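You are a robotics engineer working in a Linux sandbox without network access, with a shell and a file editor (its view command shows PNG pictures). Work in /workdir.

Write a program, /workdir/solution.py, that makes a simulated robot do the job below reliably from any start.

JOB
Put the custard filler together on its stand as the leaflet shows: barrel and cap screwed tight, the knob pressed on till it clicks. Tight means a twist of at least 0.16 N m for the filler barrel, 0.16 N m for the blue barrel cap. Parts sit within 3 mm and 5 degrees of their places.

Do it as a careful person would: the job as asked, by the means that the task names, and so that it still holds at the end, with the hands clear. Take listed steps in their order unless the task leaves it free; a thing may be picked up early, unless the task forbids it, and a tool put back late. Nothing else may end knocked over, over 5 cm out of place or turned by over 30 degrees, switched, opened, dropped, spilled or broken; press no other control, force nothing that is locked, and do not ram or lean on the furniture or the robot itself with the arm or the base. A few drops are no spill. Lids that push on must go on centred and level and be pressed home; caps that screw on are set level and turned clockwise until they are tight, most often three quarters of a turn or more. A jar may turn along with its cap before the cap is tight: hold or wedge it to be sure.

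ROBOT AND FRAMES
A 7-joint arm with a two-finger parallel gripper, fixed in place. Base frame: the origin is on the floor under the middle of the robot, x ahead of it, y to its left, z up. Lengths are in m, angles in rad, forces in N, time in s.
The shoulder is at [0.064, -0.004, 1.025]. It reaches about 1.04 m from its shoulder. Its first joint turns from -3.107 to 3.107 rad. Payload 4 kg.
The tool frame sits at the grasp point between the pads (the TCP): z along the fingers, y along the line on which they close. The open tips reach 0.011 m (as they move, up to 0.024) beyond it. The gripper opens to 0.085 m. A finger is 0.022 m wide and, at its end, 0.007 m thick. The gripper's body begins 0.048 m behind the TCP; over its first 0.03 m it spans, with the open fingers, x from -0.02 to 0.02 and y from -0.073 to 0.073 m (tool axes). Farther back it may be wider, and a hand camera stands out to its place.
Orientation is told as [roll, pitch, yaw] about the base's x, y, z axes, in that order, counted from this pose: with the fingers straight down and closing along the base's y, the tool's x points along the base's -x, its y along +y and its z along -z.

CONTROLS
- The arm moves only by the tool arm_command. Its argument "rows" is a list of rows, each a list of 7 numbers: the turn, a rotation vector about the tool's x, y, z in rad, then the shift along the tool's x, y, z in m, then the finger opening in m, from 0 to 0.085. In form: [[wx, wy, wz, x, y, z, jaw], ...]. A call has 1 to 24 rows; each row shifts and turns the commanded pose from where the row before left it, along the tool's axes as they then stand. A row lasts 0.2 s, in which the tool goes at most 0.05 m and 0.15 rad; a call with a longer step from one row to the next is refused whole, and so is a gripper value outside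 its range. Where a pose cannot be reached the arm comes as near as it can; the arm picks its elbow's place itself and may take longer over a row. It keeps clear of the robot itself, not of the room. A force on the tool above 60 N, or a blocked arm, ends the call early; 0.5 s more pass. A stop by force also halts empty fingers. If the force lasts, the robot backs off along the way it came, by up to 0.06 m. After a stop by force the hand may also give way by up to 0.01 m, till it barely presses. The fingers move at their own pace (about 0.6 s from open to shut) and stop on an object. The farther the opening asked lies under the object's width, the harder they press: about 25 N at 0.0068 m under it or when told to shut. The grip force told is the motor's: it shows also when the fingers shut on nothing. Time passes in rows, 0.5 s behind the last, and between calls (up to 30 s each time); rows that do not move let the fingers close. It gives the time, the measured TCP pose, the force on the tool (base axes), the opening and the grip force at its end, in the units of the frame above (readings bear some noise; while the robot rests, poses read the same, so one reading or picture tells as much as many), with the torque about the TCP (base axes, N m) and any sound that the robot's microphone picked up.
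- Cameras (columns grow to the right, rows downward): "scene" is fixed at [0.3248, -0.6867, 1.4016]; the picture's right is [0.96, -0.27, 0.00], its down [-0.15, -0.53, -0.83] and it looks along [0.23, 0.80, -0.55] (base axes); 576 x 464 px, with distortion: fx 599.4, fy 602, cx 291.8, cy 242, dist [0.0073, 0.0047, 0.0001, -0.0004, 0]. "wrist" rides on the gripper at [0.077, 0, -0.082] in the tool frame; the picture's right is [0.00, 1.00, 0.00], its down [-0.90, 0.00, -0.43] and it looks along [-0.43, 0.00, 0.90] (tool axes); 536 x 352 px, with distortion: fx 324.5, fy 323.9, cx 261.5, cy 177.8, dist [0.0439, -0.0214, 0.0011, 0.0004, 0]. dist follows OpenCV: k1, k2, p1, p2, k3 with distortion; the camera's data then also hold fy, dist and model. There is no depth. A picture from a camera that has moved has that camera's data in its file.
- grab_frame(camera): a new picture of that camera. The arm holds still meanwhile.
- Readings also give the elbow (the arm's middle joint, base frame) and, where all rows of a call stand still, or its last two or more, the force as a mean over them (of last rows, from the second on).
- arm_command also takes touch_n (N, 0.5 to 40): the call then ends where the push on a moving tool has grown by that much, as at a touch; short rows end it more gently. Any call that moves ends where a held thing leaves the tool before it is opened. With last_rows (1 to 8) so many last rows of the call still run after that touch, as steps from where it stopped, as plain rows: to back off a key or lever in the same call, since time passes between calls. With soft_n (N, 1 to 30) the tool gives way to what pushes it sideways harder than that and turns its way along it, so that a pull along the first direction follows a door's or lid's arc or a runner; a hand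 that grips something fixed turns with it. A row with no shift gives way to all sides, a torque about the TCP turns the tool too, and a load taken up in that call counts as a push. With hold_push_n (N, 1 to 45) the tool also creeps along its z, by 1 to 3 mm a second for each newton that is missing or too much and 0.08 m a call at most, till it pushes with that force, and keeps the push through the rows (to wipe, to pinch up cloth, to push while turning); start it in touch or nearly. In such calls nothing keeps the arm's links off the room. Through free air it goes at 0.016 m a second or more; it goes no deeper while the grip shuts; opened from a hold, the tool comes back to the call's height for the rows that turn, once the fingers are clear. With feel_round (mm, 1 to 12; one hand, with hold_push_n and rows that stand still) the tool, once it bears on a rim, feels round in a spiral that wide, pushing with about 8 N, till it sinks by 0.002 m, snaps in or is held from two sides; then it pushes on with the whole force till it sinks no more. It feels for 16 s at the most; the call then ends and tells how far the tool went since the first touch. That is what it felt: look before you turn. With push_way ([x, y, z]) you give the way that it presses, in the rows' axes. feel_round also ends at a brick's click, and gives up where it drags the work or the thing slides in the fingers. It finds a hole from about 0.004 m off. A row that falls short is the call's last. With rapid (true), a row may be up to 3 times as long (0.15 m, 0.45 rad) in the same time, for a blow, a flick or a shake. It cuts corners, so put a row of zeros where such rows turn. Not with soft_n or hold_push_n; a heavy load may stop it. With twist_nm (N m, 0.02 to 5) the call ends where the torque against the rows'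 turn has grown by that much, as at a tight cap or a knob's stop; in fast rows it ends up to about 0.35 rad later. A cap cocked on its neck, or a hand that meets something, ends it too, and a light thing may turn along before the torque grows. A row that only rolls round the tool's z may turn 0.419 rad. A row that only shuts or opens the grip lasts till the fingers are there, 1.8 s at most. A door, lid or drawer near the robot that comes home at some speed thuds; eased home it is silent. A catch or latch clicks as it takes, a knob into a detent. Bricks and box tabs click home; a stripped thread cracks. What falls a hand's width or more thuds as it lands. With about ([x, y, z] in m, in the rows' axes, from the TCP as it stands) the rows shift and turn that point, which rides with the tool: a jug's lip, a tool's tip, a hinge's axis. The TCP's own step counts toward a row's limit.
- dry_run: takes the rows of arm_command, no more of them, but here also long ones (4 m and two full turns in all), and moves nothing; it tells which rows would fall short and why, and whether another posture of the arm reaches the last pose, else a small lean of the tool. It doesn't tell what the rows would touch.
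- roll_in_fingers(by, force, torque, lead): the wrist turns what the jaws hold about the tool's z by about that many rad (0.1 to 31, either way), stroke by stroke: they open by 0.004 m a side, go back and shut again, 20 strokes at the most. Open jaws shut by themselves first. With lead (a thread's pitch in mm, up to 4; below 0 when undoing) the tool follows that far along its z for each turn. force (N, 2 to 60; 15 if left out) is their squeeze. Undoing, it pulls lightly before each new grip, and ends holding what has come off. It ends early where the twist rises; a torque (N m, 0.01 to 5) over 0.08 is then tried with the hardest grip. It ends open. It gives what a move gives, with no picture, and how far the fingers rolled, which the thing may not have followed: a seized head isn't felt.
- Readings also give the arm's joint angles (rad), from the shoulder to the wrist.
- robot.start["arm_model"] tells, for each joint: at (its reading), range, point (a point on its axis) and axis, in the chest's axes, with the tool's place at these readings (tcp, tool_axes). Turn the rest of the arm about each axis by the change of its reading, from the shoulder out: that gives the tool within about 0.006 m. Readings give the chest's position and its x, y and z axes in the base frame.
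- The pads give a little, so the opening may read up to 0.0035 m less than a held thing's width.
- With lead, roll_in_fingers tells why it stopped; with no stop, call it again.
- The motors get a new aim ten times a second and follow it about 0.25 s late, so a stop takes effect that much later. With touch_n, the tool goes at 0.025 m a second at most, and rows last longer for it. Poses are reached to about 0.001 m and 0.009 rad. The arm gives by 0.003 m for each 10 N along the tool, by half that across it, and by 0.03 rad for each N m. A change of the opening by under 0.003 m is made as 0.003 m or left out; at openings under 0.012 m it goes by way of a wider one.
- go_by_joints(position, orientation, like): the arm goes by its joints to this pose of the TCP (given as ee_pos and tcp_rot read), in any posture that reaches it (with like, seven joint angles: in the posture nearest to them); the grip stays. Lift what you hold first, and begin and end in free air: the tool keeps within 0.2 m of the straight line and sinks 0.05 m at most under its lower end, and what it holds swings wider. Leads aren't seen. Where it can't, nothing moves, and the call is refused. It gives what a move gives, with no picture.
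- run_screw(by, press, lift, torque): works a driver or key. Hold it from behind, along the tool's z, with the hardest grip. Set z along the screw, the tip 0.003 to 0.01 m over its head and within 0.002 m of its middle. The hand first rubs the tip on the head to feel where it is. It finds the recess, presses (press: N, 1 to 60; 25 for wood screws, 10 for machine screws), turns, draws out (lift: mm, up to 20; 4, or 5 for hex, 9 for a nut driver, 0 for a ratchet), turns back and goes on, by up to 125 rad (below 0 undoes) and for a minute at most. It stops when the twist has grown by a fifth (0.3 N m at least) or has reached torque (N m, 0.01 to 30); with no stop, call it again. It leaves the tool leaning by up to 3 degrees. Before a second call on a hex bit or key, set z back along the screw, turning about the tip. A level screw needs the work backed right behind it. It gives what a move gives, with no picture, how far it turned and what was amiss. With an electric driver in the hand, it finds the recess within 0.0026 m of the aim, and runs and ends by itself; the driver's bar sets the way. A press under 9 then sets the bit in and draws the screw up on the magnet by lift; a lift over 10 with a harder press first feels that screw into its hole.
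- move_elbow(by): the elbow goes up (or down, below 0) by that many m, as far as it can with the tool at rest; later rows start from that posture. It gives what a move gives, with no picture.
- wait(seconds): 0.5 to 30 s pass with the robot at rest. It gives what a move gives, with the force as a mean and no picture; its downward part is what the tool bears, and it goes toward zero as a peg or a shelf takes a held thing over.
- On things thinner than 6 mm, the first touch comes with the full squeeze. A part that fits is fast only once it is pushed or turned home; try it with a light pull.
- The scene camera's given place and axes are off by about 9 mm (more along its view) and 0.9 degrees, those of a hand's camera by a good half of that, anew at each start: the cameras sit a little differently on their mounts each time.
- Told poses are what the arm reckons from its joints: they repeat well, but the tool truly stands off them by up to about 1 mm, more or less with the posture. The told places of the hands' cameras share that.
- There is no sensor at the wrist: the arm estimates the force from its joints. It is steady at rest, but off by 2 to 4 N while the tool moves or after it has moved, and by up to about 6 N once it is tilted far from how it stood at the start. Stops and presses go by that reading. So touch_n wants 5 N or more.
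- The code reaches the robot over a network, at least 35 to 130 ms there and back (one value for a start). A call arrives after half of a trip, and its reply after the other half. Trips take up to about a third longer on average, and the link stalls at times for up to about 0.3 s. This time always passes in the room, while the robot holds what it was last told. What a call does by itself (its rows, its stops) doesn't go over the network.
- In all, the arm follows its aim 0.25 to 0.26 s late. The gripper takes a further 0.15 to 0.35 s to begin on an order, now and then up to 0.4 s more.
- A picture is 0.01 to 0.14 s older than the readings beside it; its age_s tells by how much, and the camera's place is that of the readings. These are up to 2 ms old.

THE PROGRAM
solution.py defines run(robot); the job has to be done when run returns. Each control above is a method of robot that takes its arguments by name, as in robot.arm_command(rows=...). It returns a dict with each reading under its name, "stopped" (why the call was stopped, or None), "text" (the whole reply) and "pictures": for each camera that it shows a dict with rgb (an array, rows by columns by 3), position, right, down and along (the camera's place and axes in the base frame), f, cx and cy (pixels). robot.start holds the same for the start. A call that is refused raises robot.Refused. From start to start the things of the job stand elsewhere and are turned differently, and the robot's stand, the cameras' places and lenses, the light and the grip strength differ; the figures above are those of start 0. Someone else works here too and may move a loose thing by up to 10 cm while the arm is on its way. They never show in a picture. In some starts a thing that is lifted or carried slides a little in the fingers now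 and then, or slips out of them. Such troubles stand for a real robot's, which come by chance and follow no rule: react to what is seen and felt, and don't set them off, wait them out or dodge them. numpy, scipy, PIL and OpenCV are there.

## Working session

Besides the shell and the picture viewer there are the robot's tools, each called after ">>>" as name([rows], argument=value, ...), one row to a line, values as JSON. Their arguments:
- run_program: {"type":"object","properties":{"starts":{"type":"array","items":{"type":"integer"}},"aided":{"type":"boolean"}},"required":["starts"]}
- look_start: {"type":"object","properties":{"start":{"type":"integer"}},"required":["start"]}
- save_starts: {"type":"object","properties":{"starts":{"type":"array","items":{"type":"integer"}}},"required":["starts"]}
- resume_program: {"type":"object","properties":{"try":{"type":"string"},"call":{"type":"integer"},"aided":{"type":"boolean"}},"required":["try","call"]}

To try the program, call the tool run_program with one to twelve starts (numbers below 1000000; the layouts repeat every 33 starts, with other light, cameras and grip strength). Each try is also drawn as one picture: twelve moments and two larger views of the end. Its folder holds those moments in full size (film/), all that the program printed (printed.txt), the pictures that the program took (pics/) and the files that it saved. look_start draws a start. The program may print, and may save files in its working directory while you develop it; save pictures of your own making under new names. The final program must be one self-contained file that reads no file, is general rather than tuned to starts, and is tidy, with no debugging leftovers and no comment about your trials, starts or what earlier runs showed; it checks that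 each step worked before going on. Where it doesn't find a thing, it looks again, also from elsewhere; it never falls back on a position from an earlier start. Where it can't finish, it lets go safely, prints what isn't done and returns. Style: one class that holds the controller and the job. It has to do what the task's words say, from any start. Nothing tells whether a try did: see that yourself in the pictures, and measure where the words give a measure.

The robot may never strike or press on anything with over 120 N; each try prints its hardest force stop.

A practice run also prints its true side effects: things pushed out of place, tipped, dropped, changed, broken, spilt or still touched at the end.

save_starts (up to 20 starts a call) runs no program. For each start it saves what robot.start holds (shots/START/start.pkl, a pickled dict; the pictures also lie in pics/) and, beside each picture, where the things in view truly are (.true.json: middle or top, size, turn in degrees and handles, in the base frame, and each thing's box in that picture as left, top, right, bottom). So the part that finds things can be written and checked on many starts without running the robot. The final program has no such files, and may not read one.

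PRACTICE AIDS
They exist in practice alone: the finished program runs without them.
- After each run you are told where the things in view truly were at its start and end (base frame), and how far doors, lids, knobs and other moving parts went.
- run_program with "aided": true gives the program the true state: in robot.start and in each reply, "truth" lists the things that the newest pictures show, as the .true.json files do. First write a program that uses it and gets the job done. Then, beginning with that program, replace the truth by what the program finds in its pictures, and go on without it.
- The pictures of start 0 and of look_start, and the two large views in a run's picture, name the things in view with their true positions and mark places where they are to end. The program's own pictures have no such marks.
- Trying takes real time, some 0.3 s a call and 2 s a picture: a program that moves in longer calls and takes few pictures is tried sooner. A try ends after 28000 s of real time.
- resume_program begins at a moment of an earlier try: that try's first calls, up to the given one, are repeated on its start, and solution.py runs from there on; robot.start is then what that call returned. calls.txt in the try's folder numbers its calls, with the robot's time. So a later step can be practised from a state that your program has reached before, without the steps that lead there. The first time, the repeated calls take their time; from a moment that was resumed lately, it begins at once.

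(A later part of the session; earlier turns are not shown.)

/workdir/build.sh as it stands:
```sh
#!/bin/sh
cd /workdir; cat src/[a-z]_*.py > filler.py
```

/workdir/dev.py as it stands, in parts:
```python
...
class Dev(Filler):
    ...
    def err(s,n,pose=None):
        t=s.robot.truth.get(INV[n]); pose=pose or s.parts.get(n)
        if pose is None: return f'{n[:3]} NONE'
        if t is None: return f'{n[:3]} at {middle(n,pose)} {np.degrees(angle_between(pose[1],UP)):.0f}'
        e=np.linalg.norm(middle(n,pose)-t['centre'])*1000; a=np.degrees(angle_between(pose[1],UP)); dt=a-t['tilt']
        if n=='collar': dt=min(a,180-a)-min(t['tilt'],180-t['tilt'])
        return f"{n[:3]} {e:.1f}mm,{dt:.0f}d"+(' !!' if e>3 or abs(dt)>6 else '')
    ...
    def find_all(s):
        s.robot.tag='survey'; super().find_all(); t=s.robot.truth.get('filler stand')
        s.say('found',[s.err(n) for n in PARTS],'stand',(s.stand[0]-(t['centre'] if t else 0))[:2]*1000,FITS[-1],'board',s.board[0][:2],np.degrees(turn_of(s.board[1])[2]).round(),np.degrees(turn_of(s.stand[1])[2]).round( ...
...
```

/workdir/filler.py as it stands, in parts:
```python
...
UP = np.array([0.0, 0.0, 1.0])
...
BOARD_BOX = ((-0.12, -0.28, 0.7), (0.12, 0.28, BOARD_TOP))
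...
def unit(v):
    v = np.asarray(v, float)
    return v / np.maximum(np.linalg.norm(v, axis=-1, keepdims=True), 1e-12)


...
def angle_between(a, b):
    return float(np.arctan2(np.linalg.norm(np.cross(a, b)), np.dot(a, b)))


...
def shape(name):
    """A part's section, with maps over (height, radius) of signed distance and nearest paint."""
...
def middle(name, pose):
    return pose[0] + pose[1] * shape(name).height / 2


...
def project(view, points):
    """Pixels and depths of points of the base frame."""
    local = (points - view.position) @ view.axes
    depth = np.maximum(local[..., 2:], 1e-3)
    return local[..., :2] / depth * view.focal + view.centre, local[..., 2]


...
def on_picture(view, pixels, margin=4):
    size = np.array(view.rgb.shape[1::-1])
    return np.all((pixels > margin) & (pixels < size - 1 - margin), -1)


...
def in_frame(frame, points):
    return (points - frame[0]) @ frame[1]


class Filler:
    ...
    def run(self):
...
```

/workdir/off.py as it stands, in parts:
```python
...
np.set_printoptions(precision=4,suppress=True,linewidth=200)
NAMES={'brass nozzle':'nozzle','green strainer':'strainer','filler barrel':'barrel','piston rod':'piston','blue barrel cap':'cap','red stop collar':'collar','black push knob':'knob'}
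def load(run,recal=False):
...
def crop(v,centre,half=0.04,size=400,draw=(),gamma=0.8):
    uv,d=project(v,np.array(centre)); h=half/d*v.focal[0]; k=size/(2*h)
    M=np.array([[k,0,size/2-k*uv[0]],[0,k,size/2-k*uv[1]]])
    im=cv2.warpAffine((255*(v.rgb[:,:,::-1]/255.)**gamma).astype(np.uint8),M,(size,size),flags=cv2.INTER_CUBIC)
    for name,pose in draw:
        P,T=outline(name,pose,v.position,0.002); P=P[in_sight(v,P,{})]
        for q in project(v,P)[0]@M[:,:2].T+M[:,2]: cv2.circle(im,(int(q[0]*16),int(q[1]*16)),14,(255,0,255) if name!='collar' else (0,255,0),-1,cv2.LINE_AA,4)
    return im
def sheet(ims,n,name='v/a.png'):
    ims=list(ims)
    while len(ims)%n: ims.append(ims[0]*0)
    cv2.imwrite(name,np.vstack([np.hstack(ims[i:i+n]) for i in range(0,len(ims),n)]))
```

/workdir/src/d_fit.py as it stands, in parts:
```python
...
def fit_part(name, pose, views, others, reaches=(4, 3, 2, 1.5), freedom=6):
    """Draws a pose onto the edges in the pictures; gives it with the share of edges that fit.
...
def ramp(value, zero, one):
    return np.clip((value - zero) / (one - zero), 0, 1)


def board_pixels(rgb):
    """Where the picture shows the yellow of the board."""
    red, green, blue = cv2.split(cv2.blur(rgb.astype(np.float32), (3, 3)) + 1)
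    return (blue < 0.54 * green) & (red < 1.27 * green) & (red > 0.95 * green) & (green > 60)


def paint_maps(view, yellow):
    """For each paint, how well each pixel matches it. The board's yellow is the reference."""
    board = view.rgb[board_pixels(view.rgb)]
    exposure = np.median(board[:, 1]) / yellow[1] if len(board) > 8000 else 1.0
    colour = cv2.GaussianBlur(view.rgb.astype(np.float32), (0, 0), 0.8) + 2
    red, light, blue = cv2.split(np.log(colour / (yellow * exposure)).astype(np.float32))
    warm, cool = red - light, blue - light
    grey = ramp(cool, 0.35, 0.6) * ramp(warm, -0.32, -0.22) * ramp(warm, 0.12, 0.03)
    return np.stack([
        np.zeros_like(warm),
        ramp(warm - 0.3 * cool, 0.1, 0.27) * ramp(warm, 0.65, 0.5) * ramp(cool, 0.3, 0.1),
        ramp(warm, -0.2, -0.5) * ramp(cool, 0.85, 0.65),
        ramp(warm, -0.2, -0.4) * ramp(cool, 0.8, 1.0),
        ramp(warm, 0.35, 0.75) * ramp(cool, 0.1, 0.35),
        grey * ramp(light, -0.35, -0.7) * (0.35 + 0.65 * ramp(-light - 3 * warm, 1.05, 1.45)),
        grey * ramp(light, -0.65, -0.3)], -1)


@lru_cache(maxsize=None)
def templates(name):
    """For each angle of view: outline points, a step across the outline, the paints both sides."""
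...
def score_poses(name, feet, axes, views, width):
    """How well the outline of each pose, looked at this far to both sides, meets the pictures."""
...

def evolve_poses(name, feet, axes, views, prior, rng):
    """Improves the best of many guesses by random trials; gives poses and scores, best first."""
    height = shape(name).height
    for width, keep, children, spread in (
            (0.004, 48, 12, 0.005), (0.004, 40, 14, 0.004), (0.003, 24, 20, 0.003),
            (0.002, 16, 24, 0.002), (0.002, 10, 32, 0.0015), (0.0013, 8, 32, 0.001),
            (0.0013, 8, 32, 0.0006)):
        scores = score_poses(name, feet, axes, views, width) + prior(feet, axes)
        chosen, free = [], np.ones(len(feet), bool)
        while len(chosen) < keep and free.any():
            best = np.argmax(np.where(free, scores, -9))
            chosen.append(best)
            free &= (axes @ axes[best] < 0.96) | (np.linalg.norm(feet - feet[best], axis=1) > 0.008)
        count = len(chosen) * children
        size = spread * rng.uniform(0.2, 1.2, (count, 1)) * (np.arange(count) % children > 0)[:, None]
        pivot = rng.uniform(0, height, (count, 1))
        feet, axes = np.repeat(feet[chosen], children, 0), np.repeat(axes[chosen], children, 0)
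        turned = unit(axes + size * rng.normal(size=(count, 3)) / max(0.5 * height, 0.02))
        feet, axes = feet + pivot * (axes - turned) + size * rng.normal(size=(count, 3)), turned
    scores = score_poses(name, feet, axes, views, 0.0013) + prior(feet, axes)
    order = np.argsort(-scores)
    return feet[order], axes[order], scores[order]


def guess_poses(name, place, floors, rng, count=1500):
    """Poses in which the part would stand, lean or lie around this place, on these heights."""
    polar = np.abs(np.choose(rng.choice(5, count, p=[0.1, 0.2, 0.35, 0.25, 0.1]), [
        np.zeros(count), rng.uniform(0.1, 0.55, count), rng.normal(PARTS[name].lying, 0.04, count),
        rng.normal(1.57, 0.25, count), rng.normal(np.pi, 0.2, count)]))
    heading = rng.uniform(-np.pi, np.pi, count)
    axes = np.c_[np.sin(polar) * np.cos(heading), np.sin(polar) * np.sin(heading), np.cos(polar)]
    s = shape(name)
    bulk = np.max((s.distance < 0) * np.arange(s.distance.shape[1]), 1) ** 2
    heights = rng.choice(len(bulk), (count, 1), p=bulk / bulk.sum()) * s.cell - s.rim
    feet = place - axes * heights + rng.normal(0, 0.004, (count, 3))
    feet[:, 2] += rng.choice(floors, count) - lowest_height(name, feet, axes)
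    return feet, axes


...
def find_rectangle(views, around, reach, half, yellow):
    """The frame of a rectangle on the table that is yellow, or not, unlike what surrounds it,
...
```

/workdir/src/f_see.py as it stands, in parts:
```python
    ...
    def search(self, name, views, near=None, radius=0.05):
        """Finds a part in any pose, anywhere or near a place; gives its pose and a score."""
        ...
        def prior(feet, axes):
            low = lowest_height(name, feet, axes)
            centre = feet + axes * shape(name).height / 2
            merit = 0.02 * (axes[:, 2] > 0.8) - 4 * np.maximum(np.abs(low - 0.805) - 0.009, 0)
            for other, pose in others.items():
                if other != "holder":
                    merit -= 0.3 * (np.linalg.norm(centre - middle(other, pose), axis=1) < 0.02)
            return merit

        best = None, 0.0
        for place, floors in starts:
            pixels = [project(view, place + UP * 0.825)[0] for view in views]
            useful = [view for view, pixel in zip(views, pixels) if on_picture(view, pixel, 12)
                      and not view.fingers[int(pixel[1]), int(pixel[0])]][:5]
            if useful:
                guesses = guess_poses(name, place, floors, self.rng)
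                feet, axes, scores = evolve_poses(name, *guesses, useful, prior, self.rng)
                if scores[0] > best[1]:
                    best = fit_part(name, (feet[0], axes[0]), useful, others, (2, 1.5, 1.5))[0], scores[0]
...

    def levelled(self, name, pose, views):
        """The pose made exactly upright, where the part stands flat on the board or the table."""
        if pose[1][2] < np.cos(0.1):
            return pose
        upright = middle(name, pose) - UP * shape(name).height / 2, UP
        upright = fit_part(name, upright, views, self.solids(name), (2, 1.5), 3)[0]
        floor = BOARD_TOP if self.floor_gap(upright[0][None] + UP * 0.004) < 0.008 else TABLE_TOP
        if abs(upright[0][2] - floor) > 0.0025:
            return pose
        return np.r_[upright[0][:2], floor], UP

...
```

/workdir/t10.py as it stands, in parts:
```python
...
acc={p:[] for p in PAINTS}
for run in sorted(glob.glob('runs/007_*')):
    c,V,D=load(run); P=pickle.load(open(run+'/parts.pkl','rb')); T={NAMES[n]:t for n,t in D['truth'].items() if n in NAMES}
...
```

View /workdir/v/a.png

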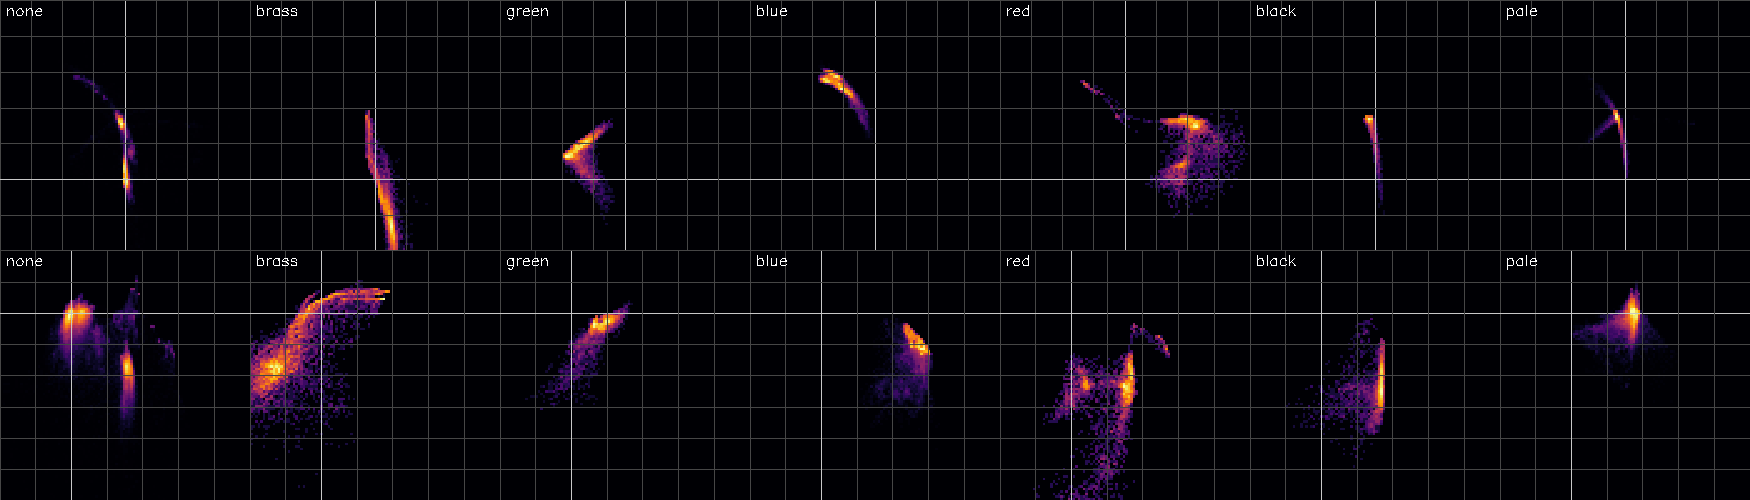

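```bash
cd /workdir; python - <<'EOF'
import re
p='src/d_fit.py'; s=open(p).read()
old=s[s.index("    grey = ramp(cool, 0.35, 0.6)"):s.index("@lru_cache(maxsize=None)\ndef templates")]
new='''    plain = ramp(warm, -0.32, -0.22) * ramp(warm, 0.15, 0.06)
    grey = plain * ramp(cool, 0.35, 0.6)
    return np.stack([
        np.zeros_like(warm),
        ramp(warm - 0.3 * cool, 0.1, 0.27) * ramp(warm, 0.55, 0.42) * ramp(cool, 0.3, 0.1),
        ramp(warm, -0.2, -0.45) * ramp(cool, 0.85, 0.65),
        ramp(warm, -0.2, -0.4) * ramp(cool, 0.8, 1.0),
        ramp(warm, 0.35, 0.65) * ramp(cool, -0.6, -0.3),
        np.maximum(grey * ramp(light, -0.35, -0.7) * (0.35 + 0.65 * ramp(-light - 3 * warm, 1.05, 1.45)),
                   plain * ramp(light, -0.75, -1.05) * ramp(cool, 0.7, 0.55)),
        grey * ramp(light, -0.65, -0.3)], -1)


'''
s=s.replace(old,new)
old=s[s.index("def evolve_poses"):s.index("def guess_poses")]
new='''def best_unlike(feet, axes, scores, count):
    """The numbers of the best poses, leaving out those that are much like a better one."""
    chosen, free = [], np.ones(len(feet), bool)
    while len(chosen) < count and free.any():
        best = np.argmax(np.where(free, scores, -9))
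        chosen.append(best)
        free &= (axes @ axes[best] < 0.975) | (np.linalg.norm(feet - feet[best], axis=1) > 0.008)
    return chosen


def evolve_poses(name, feet, axes, views, prior, rng):
    """Improves the best of many guesses by random trials; gives a few scores with their poses."""
    height = shape(name).height
    for width, keep, children, spread in (
            (0.004, 48, 12, 0.005), (0.004, 40, 14, 0.004), (0.003, 24, 20, 0.003),
            (0.002, 16, 24, 0.002), (0.002, 10, 32, 0.0015), (0.0013, 8, 32, 0.001),
            (0.0013, 8, 32, 0.0006)):
        scores = score_poses(name, feet, axes, views, width) + prior(feet, axes)
        chosen = best_unlike(feet, axes, scores, keep)
        count = len(chosen) * children
        size = spread * rng.uniform(0.2, 1.2, (count, 1)) * (np.arange(count) % children > 0)[:, None]
        pivot = rng.uniform(0, height, (count, 1))
        feet, axes = np.repeat(feet[chosen], children, 0), np.repeat(axes[chosen], children, 0)
        turned = unit(axes + size * rng.normal(size=(count, 3)) / max(0.5 * height, 0.02))
        feet, axes = feet + pivot * (axes - turned) + size * rng.normal(size=(count, 3)), turned
    scores = score_poses(name, feet, axes, views, 0.0013) + prior(feet, axes)
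    return [(scores[k], (feet[k], axes[k])) for k in best_unlike(feet, axes, scores, 4)]


'''
s=s.replace(old,new); open(p,'w').write(s)

p='src/f_see.py'; s=open(p).read()
old=s[s.index("        best = None, 0.0\n"):s.index("    def levelled")]
new='''        candidates = []
        for place, floors in starts:
            pixels = [project(view, place + UP * 0.825)[0] for view in views]
            useful = [view for view, pixel in zip(views, pixels) if on_picture(view, pixel, 12)
                      and not view.fingers[int(pixel[1]), int(pixel[0])]][:5]
            if useful:
                guesses = guess_poses(name, place, floors, self.rng)
                candidates += [(score, pose, useful) for score, pose
                               in evolve_poses(name, *guesses, useful, prior, self.rng)]
        candidates.sort(key=lambda candidate: -candidate[0])
        best = None, 0.0
        self.dbg = []
        for rank, (score, pose, useful) in enumerate(candidates[:5]):
            if score < candidates[0][0] - 0.2:
                break
            poses = [pose]
            if rank == 0:
                upright = middle(name, pose) - UP * shape(name).height / 2, UP
                poses.append(fit_part(name, upright, useful, others, (4, 3), 3)[0])
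            for pose in poses:
                pose, support = fit_part(name, pose, useful, others, (3, 2.5, 2, 1.5))
                feet, axes = pose[0][None], pose[1][None]
                score = (score_poses(name, feet, axes, useful, 0.0013) + prior(feet, axes))[0]
                self.dbg.append((score, support, pose))
                if (score + support) / 2 > best[1]:
                    best = pose, (score + support) / 2
        return best

'''
s=s.replace(old,new); open(p,'w').write(s)
EOF
./build.sh; cat > t3.py <<'EOF'
from off import *
from multiprocessing import Pool
cv2.setNumThreads(1)
def rep(c,n,R,T):
    if R[0] is None: return f'{n[:3]} NONE'
    pose=R[0]; e=np.linalg.norm(middle(n,pose)-T[n]['centre'])*1000; a=np.degrees(angle_between(pose[1],UP)); dt=a-T[n]['tilt']
    if n=='collar': dt=min(a,180-a)-min(T[n]['tilt'],180-T[n]['tilt'])
    b=max(c.dbg,key=lambda d:d[0]+d[1])
    return f"{n[:3]} {b[0]*100:.0f}/{b[1]*100:.0f} {e:.0f},{dt:.0f}{'!!' if e>3 or abs(dt)>6 else ''}"
def job(run):
    c,V,D=load(run); S=np.array(D['truth']['filler stand']['centre']); S[2]=0
    W=[v for v in V if v.tag=='survey']
    c.yellow=np.median(np.vstack([v.rgb[board_pixels(v.rgb)] for v in W]),0)
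    c.board=find_rectangle(W,(np.array([.6,0,0]),np.eye(3)),0.5,BOARD_BOX[1][:2],True)[0]; c.stand=(S,c.board[1])
    T={NAMES[n]:t for n,t in D['truth'].items() if n in NAMES}; t0=time.time(); o1=[];o2=[]
    for n in ['cap','strainer','collar','barrel','nozzle','knob','piston']:
        R=c.search(n,W); o1.append(rep(c,n,R,T))
        if R[0] is not None: c.parts[n]=R[0]
    t1=time.time()
    for n in ['cap','strainer','collar','barrel','nozzle','knob','piston']:
        Wn=[v for v in V if NAMES.get(v.tag)==n]
        R=c.search(n,Wn,np.array(T[n]['centre']),0.14); o2.append(rep(c,n,R,T)+f'({len(Wn)})')
        if R[0] is not None: c.parts[n]=R[0]
    pickle.dump(c.parts,open(run+'/parts2.pkl','wb'))
    return run[14:]+' S '+'; '.join(o1)+' %.0fs\n   C '%(t1-t0)+'; '.join(o2)+' %.0fs'%(time.time()-t1)
with Pool(2) as p:
    for o in p.imap(job,sorted(glob.glob('runs/007_*'))): print(o,flush=True)
EOF
OMP_NUM_THREADS=1 python t3.py
```

```text
0 S cap 74/80 1,0; str 97/90 1,0; col 80/78 2,-2; bar 88/80 1,-1; noz 62/64 1,1; kno 82/66 0,1; pis 84/84 0,0 20s
   C cap 92/85 1,-1(2); str 92/85 1,-0(1); col 100/86 1,-0(2); bar 87/72 1,0(2); noz 62/60 3,0(2); kno 79/64 1,0(2); pis 76/84 0,0(2) 7s
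12 S cap 62/69 3,3!!; str 86/90 1,-1; col 90/60 2,2; bar 78/64 2,2; noz 68/66 1,2; kno 59/53 2,-4; pis 82/74 1,0 21s
   C cap 91/78 1,4(2); str 98/84 1,-1(2); col 90/73 6,2!!(1); bar 79/60 2,1(2); noz 73/52 5,3!!(2); kno 63/54 3,-3(2); pis 72/73 1,0(2) 7smultiprocessing.pool.RemoteTraceback: 
"""
Traceback (most recent call last):
  File "/workdir/t3.py", line 22, in job
    R=c.search(n,Wn,np.array(T[n]['centre']),0.14); o2.append(rep(c,n,R,T)+f'({len(Wn)})')
  File "/workdir/filler.py", line 1033, in search
    starts = [(place, (TABLE_TOP, BOARD_TOP)) for place in paint_peaks(
                                                           ~~~~~~~~~~~^
  File "/workdir/filler.py", line 676, in paint_peaks
    best = np.maximum(best, cv2.GaussianBlur(vote, (0, 0), shape(name).radius / 0.01)
ValueError: operands could not be broadcast together with shapes (300,127) (4,1) 
"""

The above exception was the direct cause of the following exception:

Traceback (most recent call last):
  File "/workdir/t3.py", line 27, in <module>
    for o in p.imap(job,sorted(glob.glob('runs/007_*'))): print(o,flush=True)
             ~~~~~~^^^^^^^^^^^^^^^^^^^^^^^^^^^^^^^^^^^^^
ValueError: operands could not be broadcast together with shapes (300,127) (4,1) 
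```

```bash
cd /workdir; python - <<'EOF'
s=open('t3.py').read()
s=s.replace("        R=c.search(n,Wn,np","        if not Wn: continue\n        R=c.search(n,Wn,np")
open('t3.py','w').write(s)
EOF
OMP_NUM_THREADS=1 python t3.py
```

```text
0 S cap 74/80 1,0; str 97/90 1,0; col 80/78 2,-2; bar 88/80 1,-1; noz 62/64 1,1; kno 82/66 0,1; pis 84/84 0,0 18s
   C cap 92/85 1,-1(2); str 92/85 1,-0(1); col 100/86 1,-0(2); bar 87/72 1,0(2); noz 62/60 3,0(2); kno 79/64 1,0(2); pis 76/84 0,0(2) 6s
12 S cap 62/69 3,3!!; str 86/90 1,-1; col 90/60 2,2; bar 78/64 2,2; noz 68/66 1,2; kno 59/53 2,-4; pis 82/74 1,0 20s
   C cap 91/78 1,4(2); str 98/84 1,-1(2); col 90/73 6,2!!(1); bar 79/60 2,1(2); noz 73/52 5,3!!(2); kno 63/54 3,-3(2); pis 72/73 1,0(2) 5s
14 S cap 70/69 1,3; str 91/91 1,1; col 92/69 1,1; bar 76/69 1,2; noz 102/66 2,2; kno 67/60 1,2; pis 70/74 1,0 19s
   C cap 76/77 1,4(2); str 96/87 1,1(2); col 97/66 1,2(2); bar 66/72 175,15!!(2); kno 67/55 1,1(2) 5s
17 S cap 84/82 1,1; str 95/91 1,2; col 95/77 1,0; bar 71/72 1,1; noz 92/76 0,1; kno 35/84 569,23!!; pis 86/76 1,0 16s
   C cap 93/87 1,-0(2); str 99/86 0,1(2); col 104/83 1,0(2); noz 83/80 1,1(2); kno 61/62 1,-5(2) 5s
19 S cap 71/76 1,1; str 94/90 1,2; col 94/70 1,2; bar 76/74 2,2; noz 75/67 1,2; kno 78/58 1,1; pis 79/63 1,0 14s
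   C cap 87/74 1,-1(2); str 99/87 1,1(2); col 100/68 1,1(2); bar 78/69 1,2(2); noz 76/67 1,1(2); kno 82/58 1,2(2); pis 71/54 1,0(1) 7s
21 S cap 70/82 0,4; str 88/91 1,0; col 97/74 0,1; bar 71/74 1,0; noz 62/62 1,-0; kno 94/75 1,2; pis 77/86 0,0 15s
   C cap 77/82 1,0(2); str 100/87 1,1(2); col 99/83 0,1(2); bar 66/70 1,1(2); noz 67/67 1,1(2); kno 88/66 0,0(2); pis 72/82 0,0(2) 5s
25 S cap 72/82 2,-2; str 80/87 1,-1; col 104/76 1,1; bar 83/78 1,0; noz 59/69 2,-1; kno 79/65 1,2; pis 77/74 2,-0 18s
   C cap 86/86 1,-0(2); str 95/86 1,-2(2); col 106/80 1,1(2); bar 86/60 1,1(2); noz 72/70 1,-0(2); kno 80/64 1,0(2) 6s
29 S cap 72/78 1,4; str 93/92 1,2; col 98/68 1,1; bar 36/87 376,118!!; noz 94/76 1,2; kno 53/54 3,-3!!; pis 80/82 1,0 16s
   C cap 81/71 1,1(2); str 99/85 1,0(2); col 88/74 1,1(1); bar 52/58 1,1(1); noz 79/67 1,1(2); kno 49/32 4,-8!!(2); pis 77/85 1,0(2) 7s
3 S cap 71/89 1,4; str 95/91 1,2; col 85/65 1,2; bar 84/79 1,1; noz 57/68 1,0; kno 89/64 2,3; pis 83/83 1,0 17s
   C cap 77/85 1,1(2); str 95/82 1,1(2); col 82/84 1,2(2); bar 81/70 1,1(2); noz 67/64 1,0(2); kno 83/65 1,1(2); pis 77/81 1,0(2) 7s
32 S cap 77/93 1,4; str 98/89 1,2; col 98/79 0,0; bar 77/69 1,1; noz 92/79 1,1; kno 66/68 1,-3; pis 65/60 5,-1!! 17s
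   C cap 83/90 0,1(2); str 98/87 1,1(2); col 103/88 1,0(2); bar 76/64 1,1(2); noz 73/86 1,1(2); kno 60/60 1,-3(2); pis 24/20 106,-35!!(2) 7s
5 S cap 77/92 0,4; str 91/93 1,1; col 106/83 1,1; bar 77/73 1,1; noz 87/78 1,1; kno 55/51 4,-16!!; pis 77/86 1,0 17s
   C cap 83/91 1,0(2); str 98/85 1,1(2); col 106/85 1,0(2); bar 38/44 28,-59!!(1); noz 71/82 1,1(2); kno 45/34 135,-12!!(2); pis 75/86 1,0(2) 8s
8 S cap 76/74 1,-1; str 90/88 1,1; col 90/64 0,1; bar 65/66 1,0; noz 52/58 1,-1; kno 72/61 1,3; pis 89/77 1,0 19s
   C cap 84/63 1,-0(2); str 97/70 2,3(2); col 90/72 1,2(2); noz 70/65 1,1(2); kno 79/64 1,1(1); pis 74/72 1,0(2) 6s
```

```bash
cd /workdir; cat > t11.py <<'EOF'
from off import *
ims=[]
for st,n in [(a.split(':')[0],a.split(':')[1]) for a in sys.argv[1:]]:
    c,V,D=load(f'runs/007_start{st}'); S=np.array(D['truth']['filler stand']['centre']); S[2]=0
    W=[v for v in V if v.tag=='survey']
    c.yellow=np.median(np.vstack([v.rgb[board_pixels(v.rgb)] for v in W]),0)
    c.board=find_rectangle(W,(np.array([.6,0,0]),np.eye(3)),0.5,BOARD_BOX[1][:2],True)[0]; c.stand=(S,c.board[1])
    T={NAMES[n]:t for n,t in D['truth'].items() if n in NAMES}; t=np.array(T[n]['centre'])
    R=c.search(n,W); print(st,n,t,T[n]['tilt'],'board frame',in_frame(c.board,t))
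    for d in c.dbg: print('   %.2f %.2f'%d[:2],(middle(n,d[2])-t).round(3),np.degrees(angle_between(d[2][1],UP)).round())
    R=c.search(n,W,t,0.03)
    for d in c.dbg: print('  near %.2f %.2f'%d[:2],(middle(n,d[2])-t).round(3),np.degrees(angle_between(d[2][1],UP)).round())
    U=[v for v in V if NAMES.get(v.tag)==n]+[v for v in W if on_picture(v,project(v,t)[0],10)]
    row=[crop(v,t,0.025+shape(n).height/2,250,[(n,R[0])] if R[0] else []) for v in U[:6]]
    ims+=row+[row[0]*0]*(6-len(row))
sheet(ims,6)
EOF
OMP_NUM_THREADS=1 python t11.py 17:knob 5:knob 29:knob 29:barrel 32:piston
```

```text
17 knob [ 0.607 -0.258  0.821] 25 board frame [-0.025 -0.29   0.821]
   0.56 0.61 [ 0.     0.    -0.001] 23.0
   0.53 0.51 [ 0.001  0.001 -0.001] 5.0
   0.36 0.89 [-0.328  0.466  0.01 ] 48.0
   0.51 0.40 [ 0.     0.001 -0.001] 167.0
   0.56 0.51 [0.001 0.001 0.002] 17.0
   0.51 0.46 [ 0.001  0.001 -0.   ] 12.0
  near 0.57 0.61 [ 0.     0.    -0.001] 23.0
  near 0.52 0.51 [ 0.001  0.001 -0.   ] 5.0
  near 0.50 0.42 [ 0.     0.001 -0.001] 169.0
  near 0.52 0.45 [0.001 0.001 0.   ] 11.0
  near 0.49 0.42 [ 0.001 -0.    -0.004] 157.0
5 knob [ 0.547 -0.023  0.82 ] 19 board frame [-0.133  0.049  0.82 ]
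   0.59 0.49 [0.001 0.    0.   ] 7.0
   0.57 0.44 [ 0.001 -0.    -0.002] 2.0
   0.63 0.66 [ 0.     0.    -0.002] 16.0
   0.52 0.43 [ 0.     0.001 -0.004] 175.0
   0.55 0.47 [ 0.001  0.    -0.003] 3.0
   0.57 0.50 [0.002 0.    0.001] 9.0
  near 0.64 0.64 [ 0.     0.    -0.002] 16.0
  near 0.57 0.44 [ 0.001 -0.    -0.002] 2.0
  near 0.62 0.67 [-0.     0.001 -0.004] 17.0
  near 0.56 0.44 [ 0.001 -0.    -0.001] 3.0
  near 0.57 0.48 [ 0.002 -0.     0.001] 7.0
  near 0.61 0.67 [-0.     0.001 -0.004] 17.0
29 knob [ 0.55  -0.154  0.821] 23 board frame [-0.13  -0.086  0.821]
   0.55 0.35 [ 0.001  0.001 -0.01 ] 2.0
   0.56 0.39 [ 0.001  0.001 -0.01 ] 2.0
   0.55 0.38 [ 0.001  0.001 -0.003] 3.0
   0.54 0.53 [ 0.001  0.001 -0.004] 20.0
   0.53 0.39 [ 0.    -0.001 -0.004] 23.0
   0.54 0.39 [0.003 0.002 0.002] 9.0
  near 0.57 0.39 [ 0.002  0.002 -0.   ] 3.0
  near 0.55 0.40 [0.002 0.002 0.001] 4.0
  near 0.54 0.54 [ 0.001  0.001 -0.003] 20.0
  near 0.55 0.38 [0.002 0.002 0.   ] 21.0
  near 0.54 0.39 [0.003 0.002 0.002] 7.0
  near 0.53 0.31 [ 0.001  0.002 -0.001] 171.0
29 barrel [0.73  0.145 0.857] 0 board frame [0.05  0.213 0.857]
   0.60 0.59 [ 0.     0.001 -0.001] 1.0
   0.60 0.59 [ 0.     0.001 -0.001] 1.0
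   0.54 0.48 [0.    0.002 0.007] 1.0
   0.48 0.39 [ 0.002 -0.001 -0.   ] 4.0
   0.52 0.41 [-0.002 -0.003  0.001] 5.0
   0.38 0.37 [-0.271  0.219 -0.011] 67.0
  near 0.60 0.60 [ 0.     0.001 -0.001] 1.0
  near 0.60 0.59 [ 0.     0.001 -0.001] 1.0
  near 0.60 0.60 [ 0.     0.001 -0.001] 1.0
  near 0.59 0.57 [ 0.001  0.001 -0.002] 1.0
  near 0.48 0.40 [ 0.002 -0.001 -0.001] 4.0
  near 0.53 0.42 [ 0.006 -0.007  0.002] 13.0
32 piston [0.35  0.054 0.803] 109 board frame [-0.23   0.074  0.803]
   0.64 0.52 [-0.001  0.004  0.006] 104.0
   -0.03 0.29 [0.001 0.004 0.011] 1.0
   0.59 0.36 [ 0.062 -0.012  0.062] 21.0
   0.17 0.56 [0.037 0.35  0.055] 39.0
   0.54 0.39 [ 0.05  -0.018  0.063] 19.0
   0.56 0.37 [ 0.054 -0.014  0.068] 15.0
  near 0.56 0.40 [ 0.017 -0.006  0.074] 29.0
  near 0.21 0.20 [ 0.016 -0.008  0.074] 0.0
  near 0.29 0.29 [ 0.002 -0.008  0.07 ] 32.0
  near 0.52 0.31 [ 0.012 -0.001  0.054] 28.0
  near 0.52 0.49 [ 0.003 -0.002  0.014] 106.0
  near 0.41 0.31 [-0.012  0.027  0.061] 41.0
```

View /workdir/v/a.png

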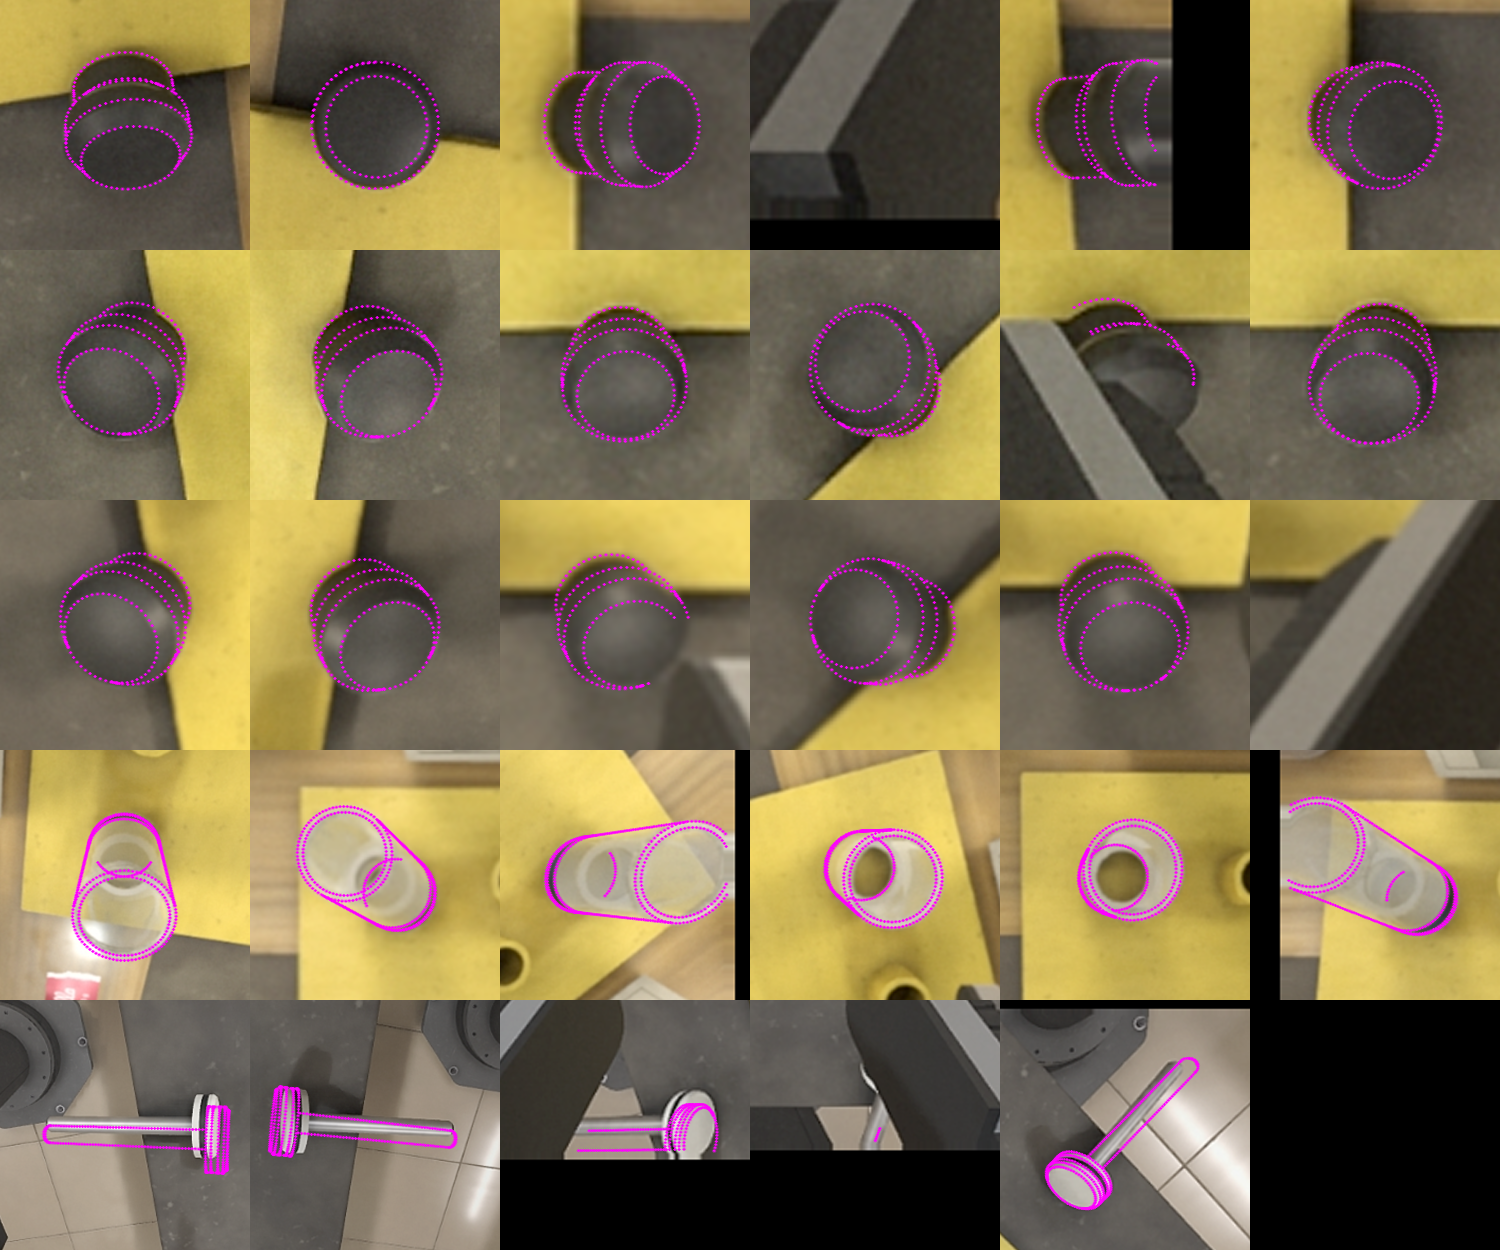

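```bash
cd /workdir; for d in runs/007_*; do echo $d $(stat -c '%w | %y' $d/calls.log | sed 's/\.[0-9]* +0000//g') $(tail -1 $d/calls.txt | cut -c1-50); done; head -5 runs/014_start13/calls.txt | cut -c1-150; tail -3 runs/014_start13/calls.txt | cut -c1-150; sed -n '208,226p' runs/014_start13/calls.log | cut -c1-330
```

```text
runs/007_start0 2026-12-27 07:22:45 | 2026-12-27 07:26:42 86 143.7 s grab_frame
runs/007_start12 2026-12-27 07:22:08 | 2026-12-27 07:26:25 84 152.6 s grab_frame
runs/007_start14 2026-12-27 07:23:30 | 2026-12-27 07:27:26 78 136.3 s arm_command
runs/007_start17 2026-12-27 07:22:09 | 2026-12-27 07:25:50 80 133.5 s arm_command
runs/007_start19 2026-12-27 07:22:46 | 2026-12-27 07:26:45 84 145.0 s arm_command
runs/007_start21 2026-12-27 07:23:27 | 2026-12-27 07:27:39 86 148.3 s grab_frame
runs/007_start25 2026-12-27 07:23:27 | 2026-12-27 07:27:20 82 135.6 s arm_command
runs/007_start29 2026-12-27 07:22:43 | 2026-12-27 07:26:39 84 138.1 s grab_frame
runs/007_start3 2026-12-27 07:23:25 | 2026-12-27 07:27:43 86 148.1 s grab_frame
runs/007_start32 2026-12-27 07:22:09 | 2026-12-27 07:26:22 86 148.1 s grab_frame
runs/007_start5 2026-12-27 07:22:09 | 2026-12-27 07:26:16 85 151.3 s grab_frame
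runs/007_start8 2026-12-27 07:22:46 | 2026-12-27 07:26:36 81 137.1 s grab_frame
1 7.5 s go_by_joints
2 9.0 s arm_command
3 10.1 s wait
4 10.3 s grab_frame
5 12.4 s arm_command
444 860.6 s dry_run
445 863.6 s arm_command
446 865.6 s go_by_joints
252 shot 45 reach piston
253 arm_ {'rows': 13, 'touch_n': 8} t=468.7 p=[0.6574, -0.1446, 0.9225] r=[0.0, -0.005, 1.224] F=[0.5, -0.8, 2.5] T=[0.24, 0.1, -0.1] o=0.0344 g=0.1 
254 arm_ {'rows': 1} t=469.9 p=[0.6574, -0.1441, 0.9229] r=[-0.001, 0.003, 1.222] F=[0.4, -0.7, 1.3] T=[0.04, 0.17, -0.02] o=0.0115 g=19.9 
255 wait {'seconds': 0.5} t=471.1 p=[0.6574, -0.1441, 0.9229] r=[-0.001, 0.003, 1.222] F=[0.4, -0.7, 1.3] T=[0.04, 0.17, -0.01] o=0.0115 g=19.6 
256 arm_ {'rows': 5} t=472.7 p=[0.6571, -0.1445, 0.9733] r=[-0.001, 0.003, 1.222] F=[1.3, 0.2, 0.7] T=[0.07, 0.33, -0.03] o=0.0115 g=19.6 
258 arm_ {'rows': 15} t=476.8 p=[0.4478, -0.042, 1.1198] r=[0.002, 0.0, 3.046] F=[0.8, 0.5, 1.2] T=[0.08, 0.21, -0.21] o=0.0115 g=20.2 
259 arm_ {'rows': 9} t=479.3 p=[0.6152, 0.0228, 1.1211] r=[0.002, 0.002, 1.925] F=[-0.8, -1.0, 0.5] T=[0.19, 0.01, 0.02] o=0.0115 g=19.9 
260 arm_ {'rows': 1} t=480.3 p=[0.6144, 0.0226, 1.1023] r=[0.002, 0.002, 1.918] F=[-0.7, -0.9, 1.0] T=[0.23, 0.03, -0.1] o=0.0115 g=20.0 
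261 wait {'seconds': 0.5} t=481.5 p=[0.6145, 0.0225, 1.102] r=[0.002, 0.002, 1.917] F=[-0.5, -1.0, 1.6] T=[0.24, 0.03, -0.09] o=0.0115 g=20.1 
262 shot 46 reach piston
263 arm_ {'rows': 3} t=483.3 p=[0.6294, -0.0192, 1.1018] r=[-0.007, 0.006, 1.916] F=[0.8, -1.6, 1.0] T=[0.35, 0.15, 0.04] o=0.0115 g=19.7 
264 arm_ {'rows': 1} t=484.2 p=[0.6296, -0.0188, 1.0958] r=[-0.009, 0.007, 1.918] F=[1.1, 0.1, 0.4] T=[0.0, 0.34, 0.08] o=0.0115 g=20.0 
265 arm_ {'rows': 24, 'touch_n': 7} t=489.7 p=[0.6295, -0.0186, 1.0471] r=[0.002, 0.007, 1.918] F=[-0.4, 0.3, 1.2] T=[-0.01, -0.09, 0.05] o=0.0115 g=20.3 
266 arm_ {'rows': 15, 'touch_n': 7} t=493.6 p=[0.6297, -0.0188, 1.0233] r=[0.002, 0.007, 1.918] F=[0.2, -0.8, 2.3] T=[0.22, 0.12, -0.04] o=0.0115 g=20.1 stopped in row 15: the force on the tool changed by as much as was asked; the commanded pose now lies on the row's line, as far along as the tool got
267 arm_ {'rows': 3, 'touch_n': 7} t=494.8 p=[0.6296, -0.0191, 1.0232] r=[-0.007, 0.007, 1.918] F=[-0.7, -0.5, 7.5] T=[0.09, 0.31, -0.14] o=0.0115 g=19.8 
268 arm_ {'rows': 1} t=496.5 p=[0.6296, -0.0192, 1.0233] r=[-0.007, 0.005, 1.918] F=[0.5, -0.8, 1.6] T=[0.15, 0.17, -0.12] o=0.028 g=0.1 
269 arm_ {'rows': 5} t=498.1 p=[0.6296, -0.0194, 1.0694] r=[-0.007, 0.005, 1.918] F=[0.6, 0.1, 1.5] T=[0.12, 0.35, -0.1] o=0.028 g=0.0 
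271 arm_ {'rows': 1} t=500.1 p=[0.6296, -0.0194, 1.0695] r=[-0.007, 0.005, 1.918] F=[0.7, 0.1, 1.6] T=[0.12, 0.37, -0.13] o=0.0851 g=0.0 
272 arm_ {'rows': 3} t=501.3 p=[0.6306, -0.0281, 1.0979] r=[-0.003, -0.005, 1.613] F=[0.6, 0.2, 2.2] T=[0.02, 0.11, 0.09] o=0.0851 g=0.0 
```

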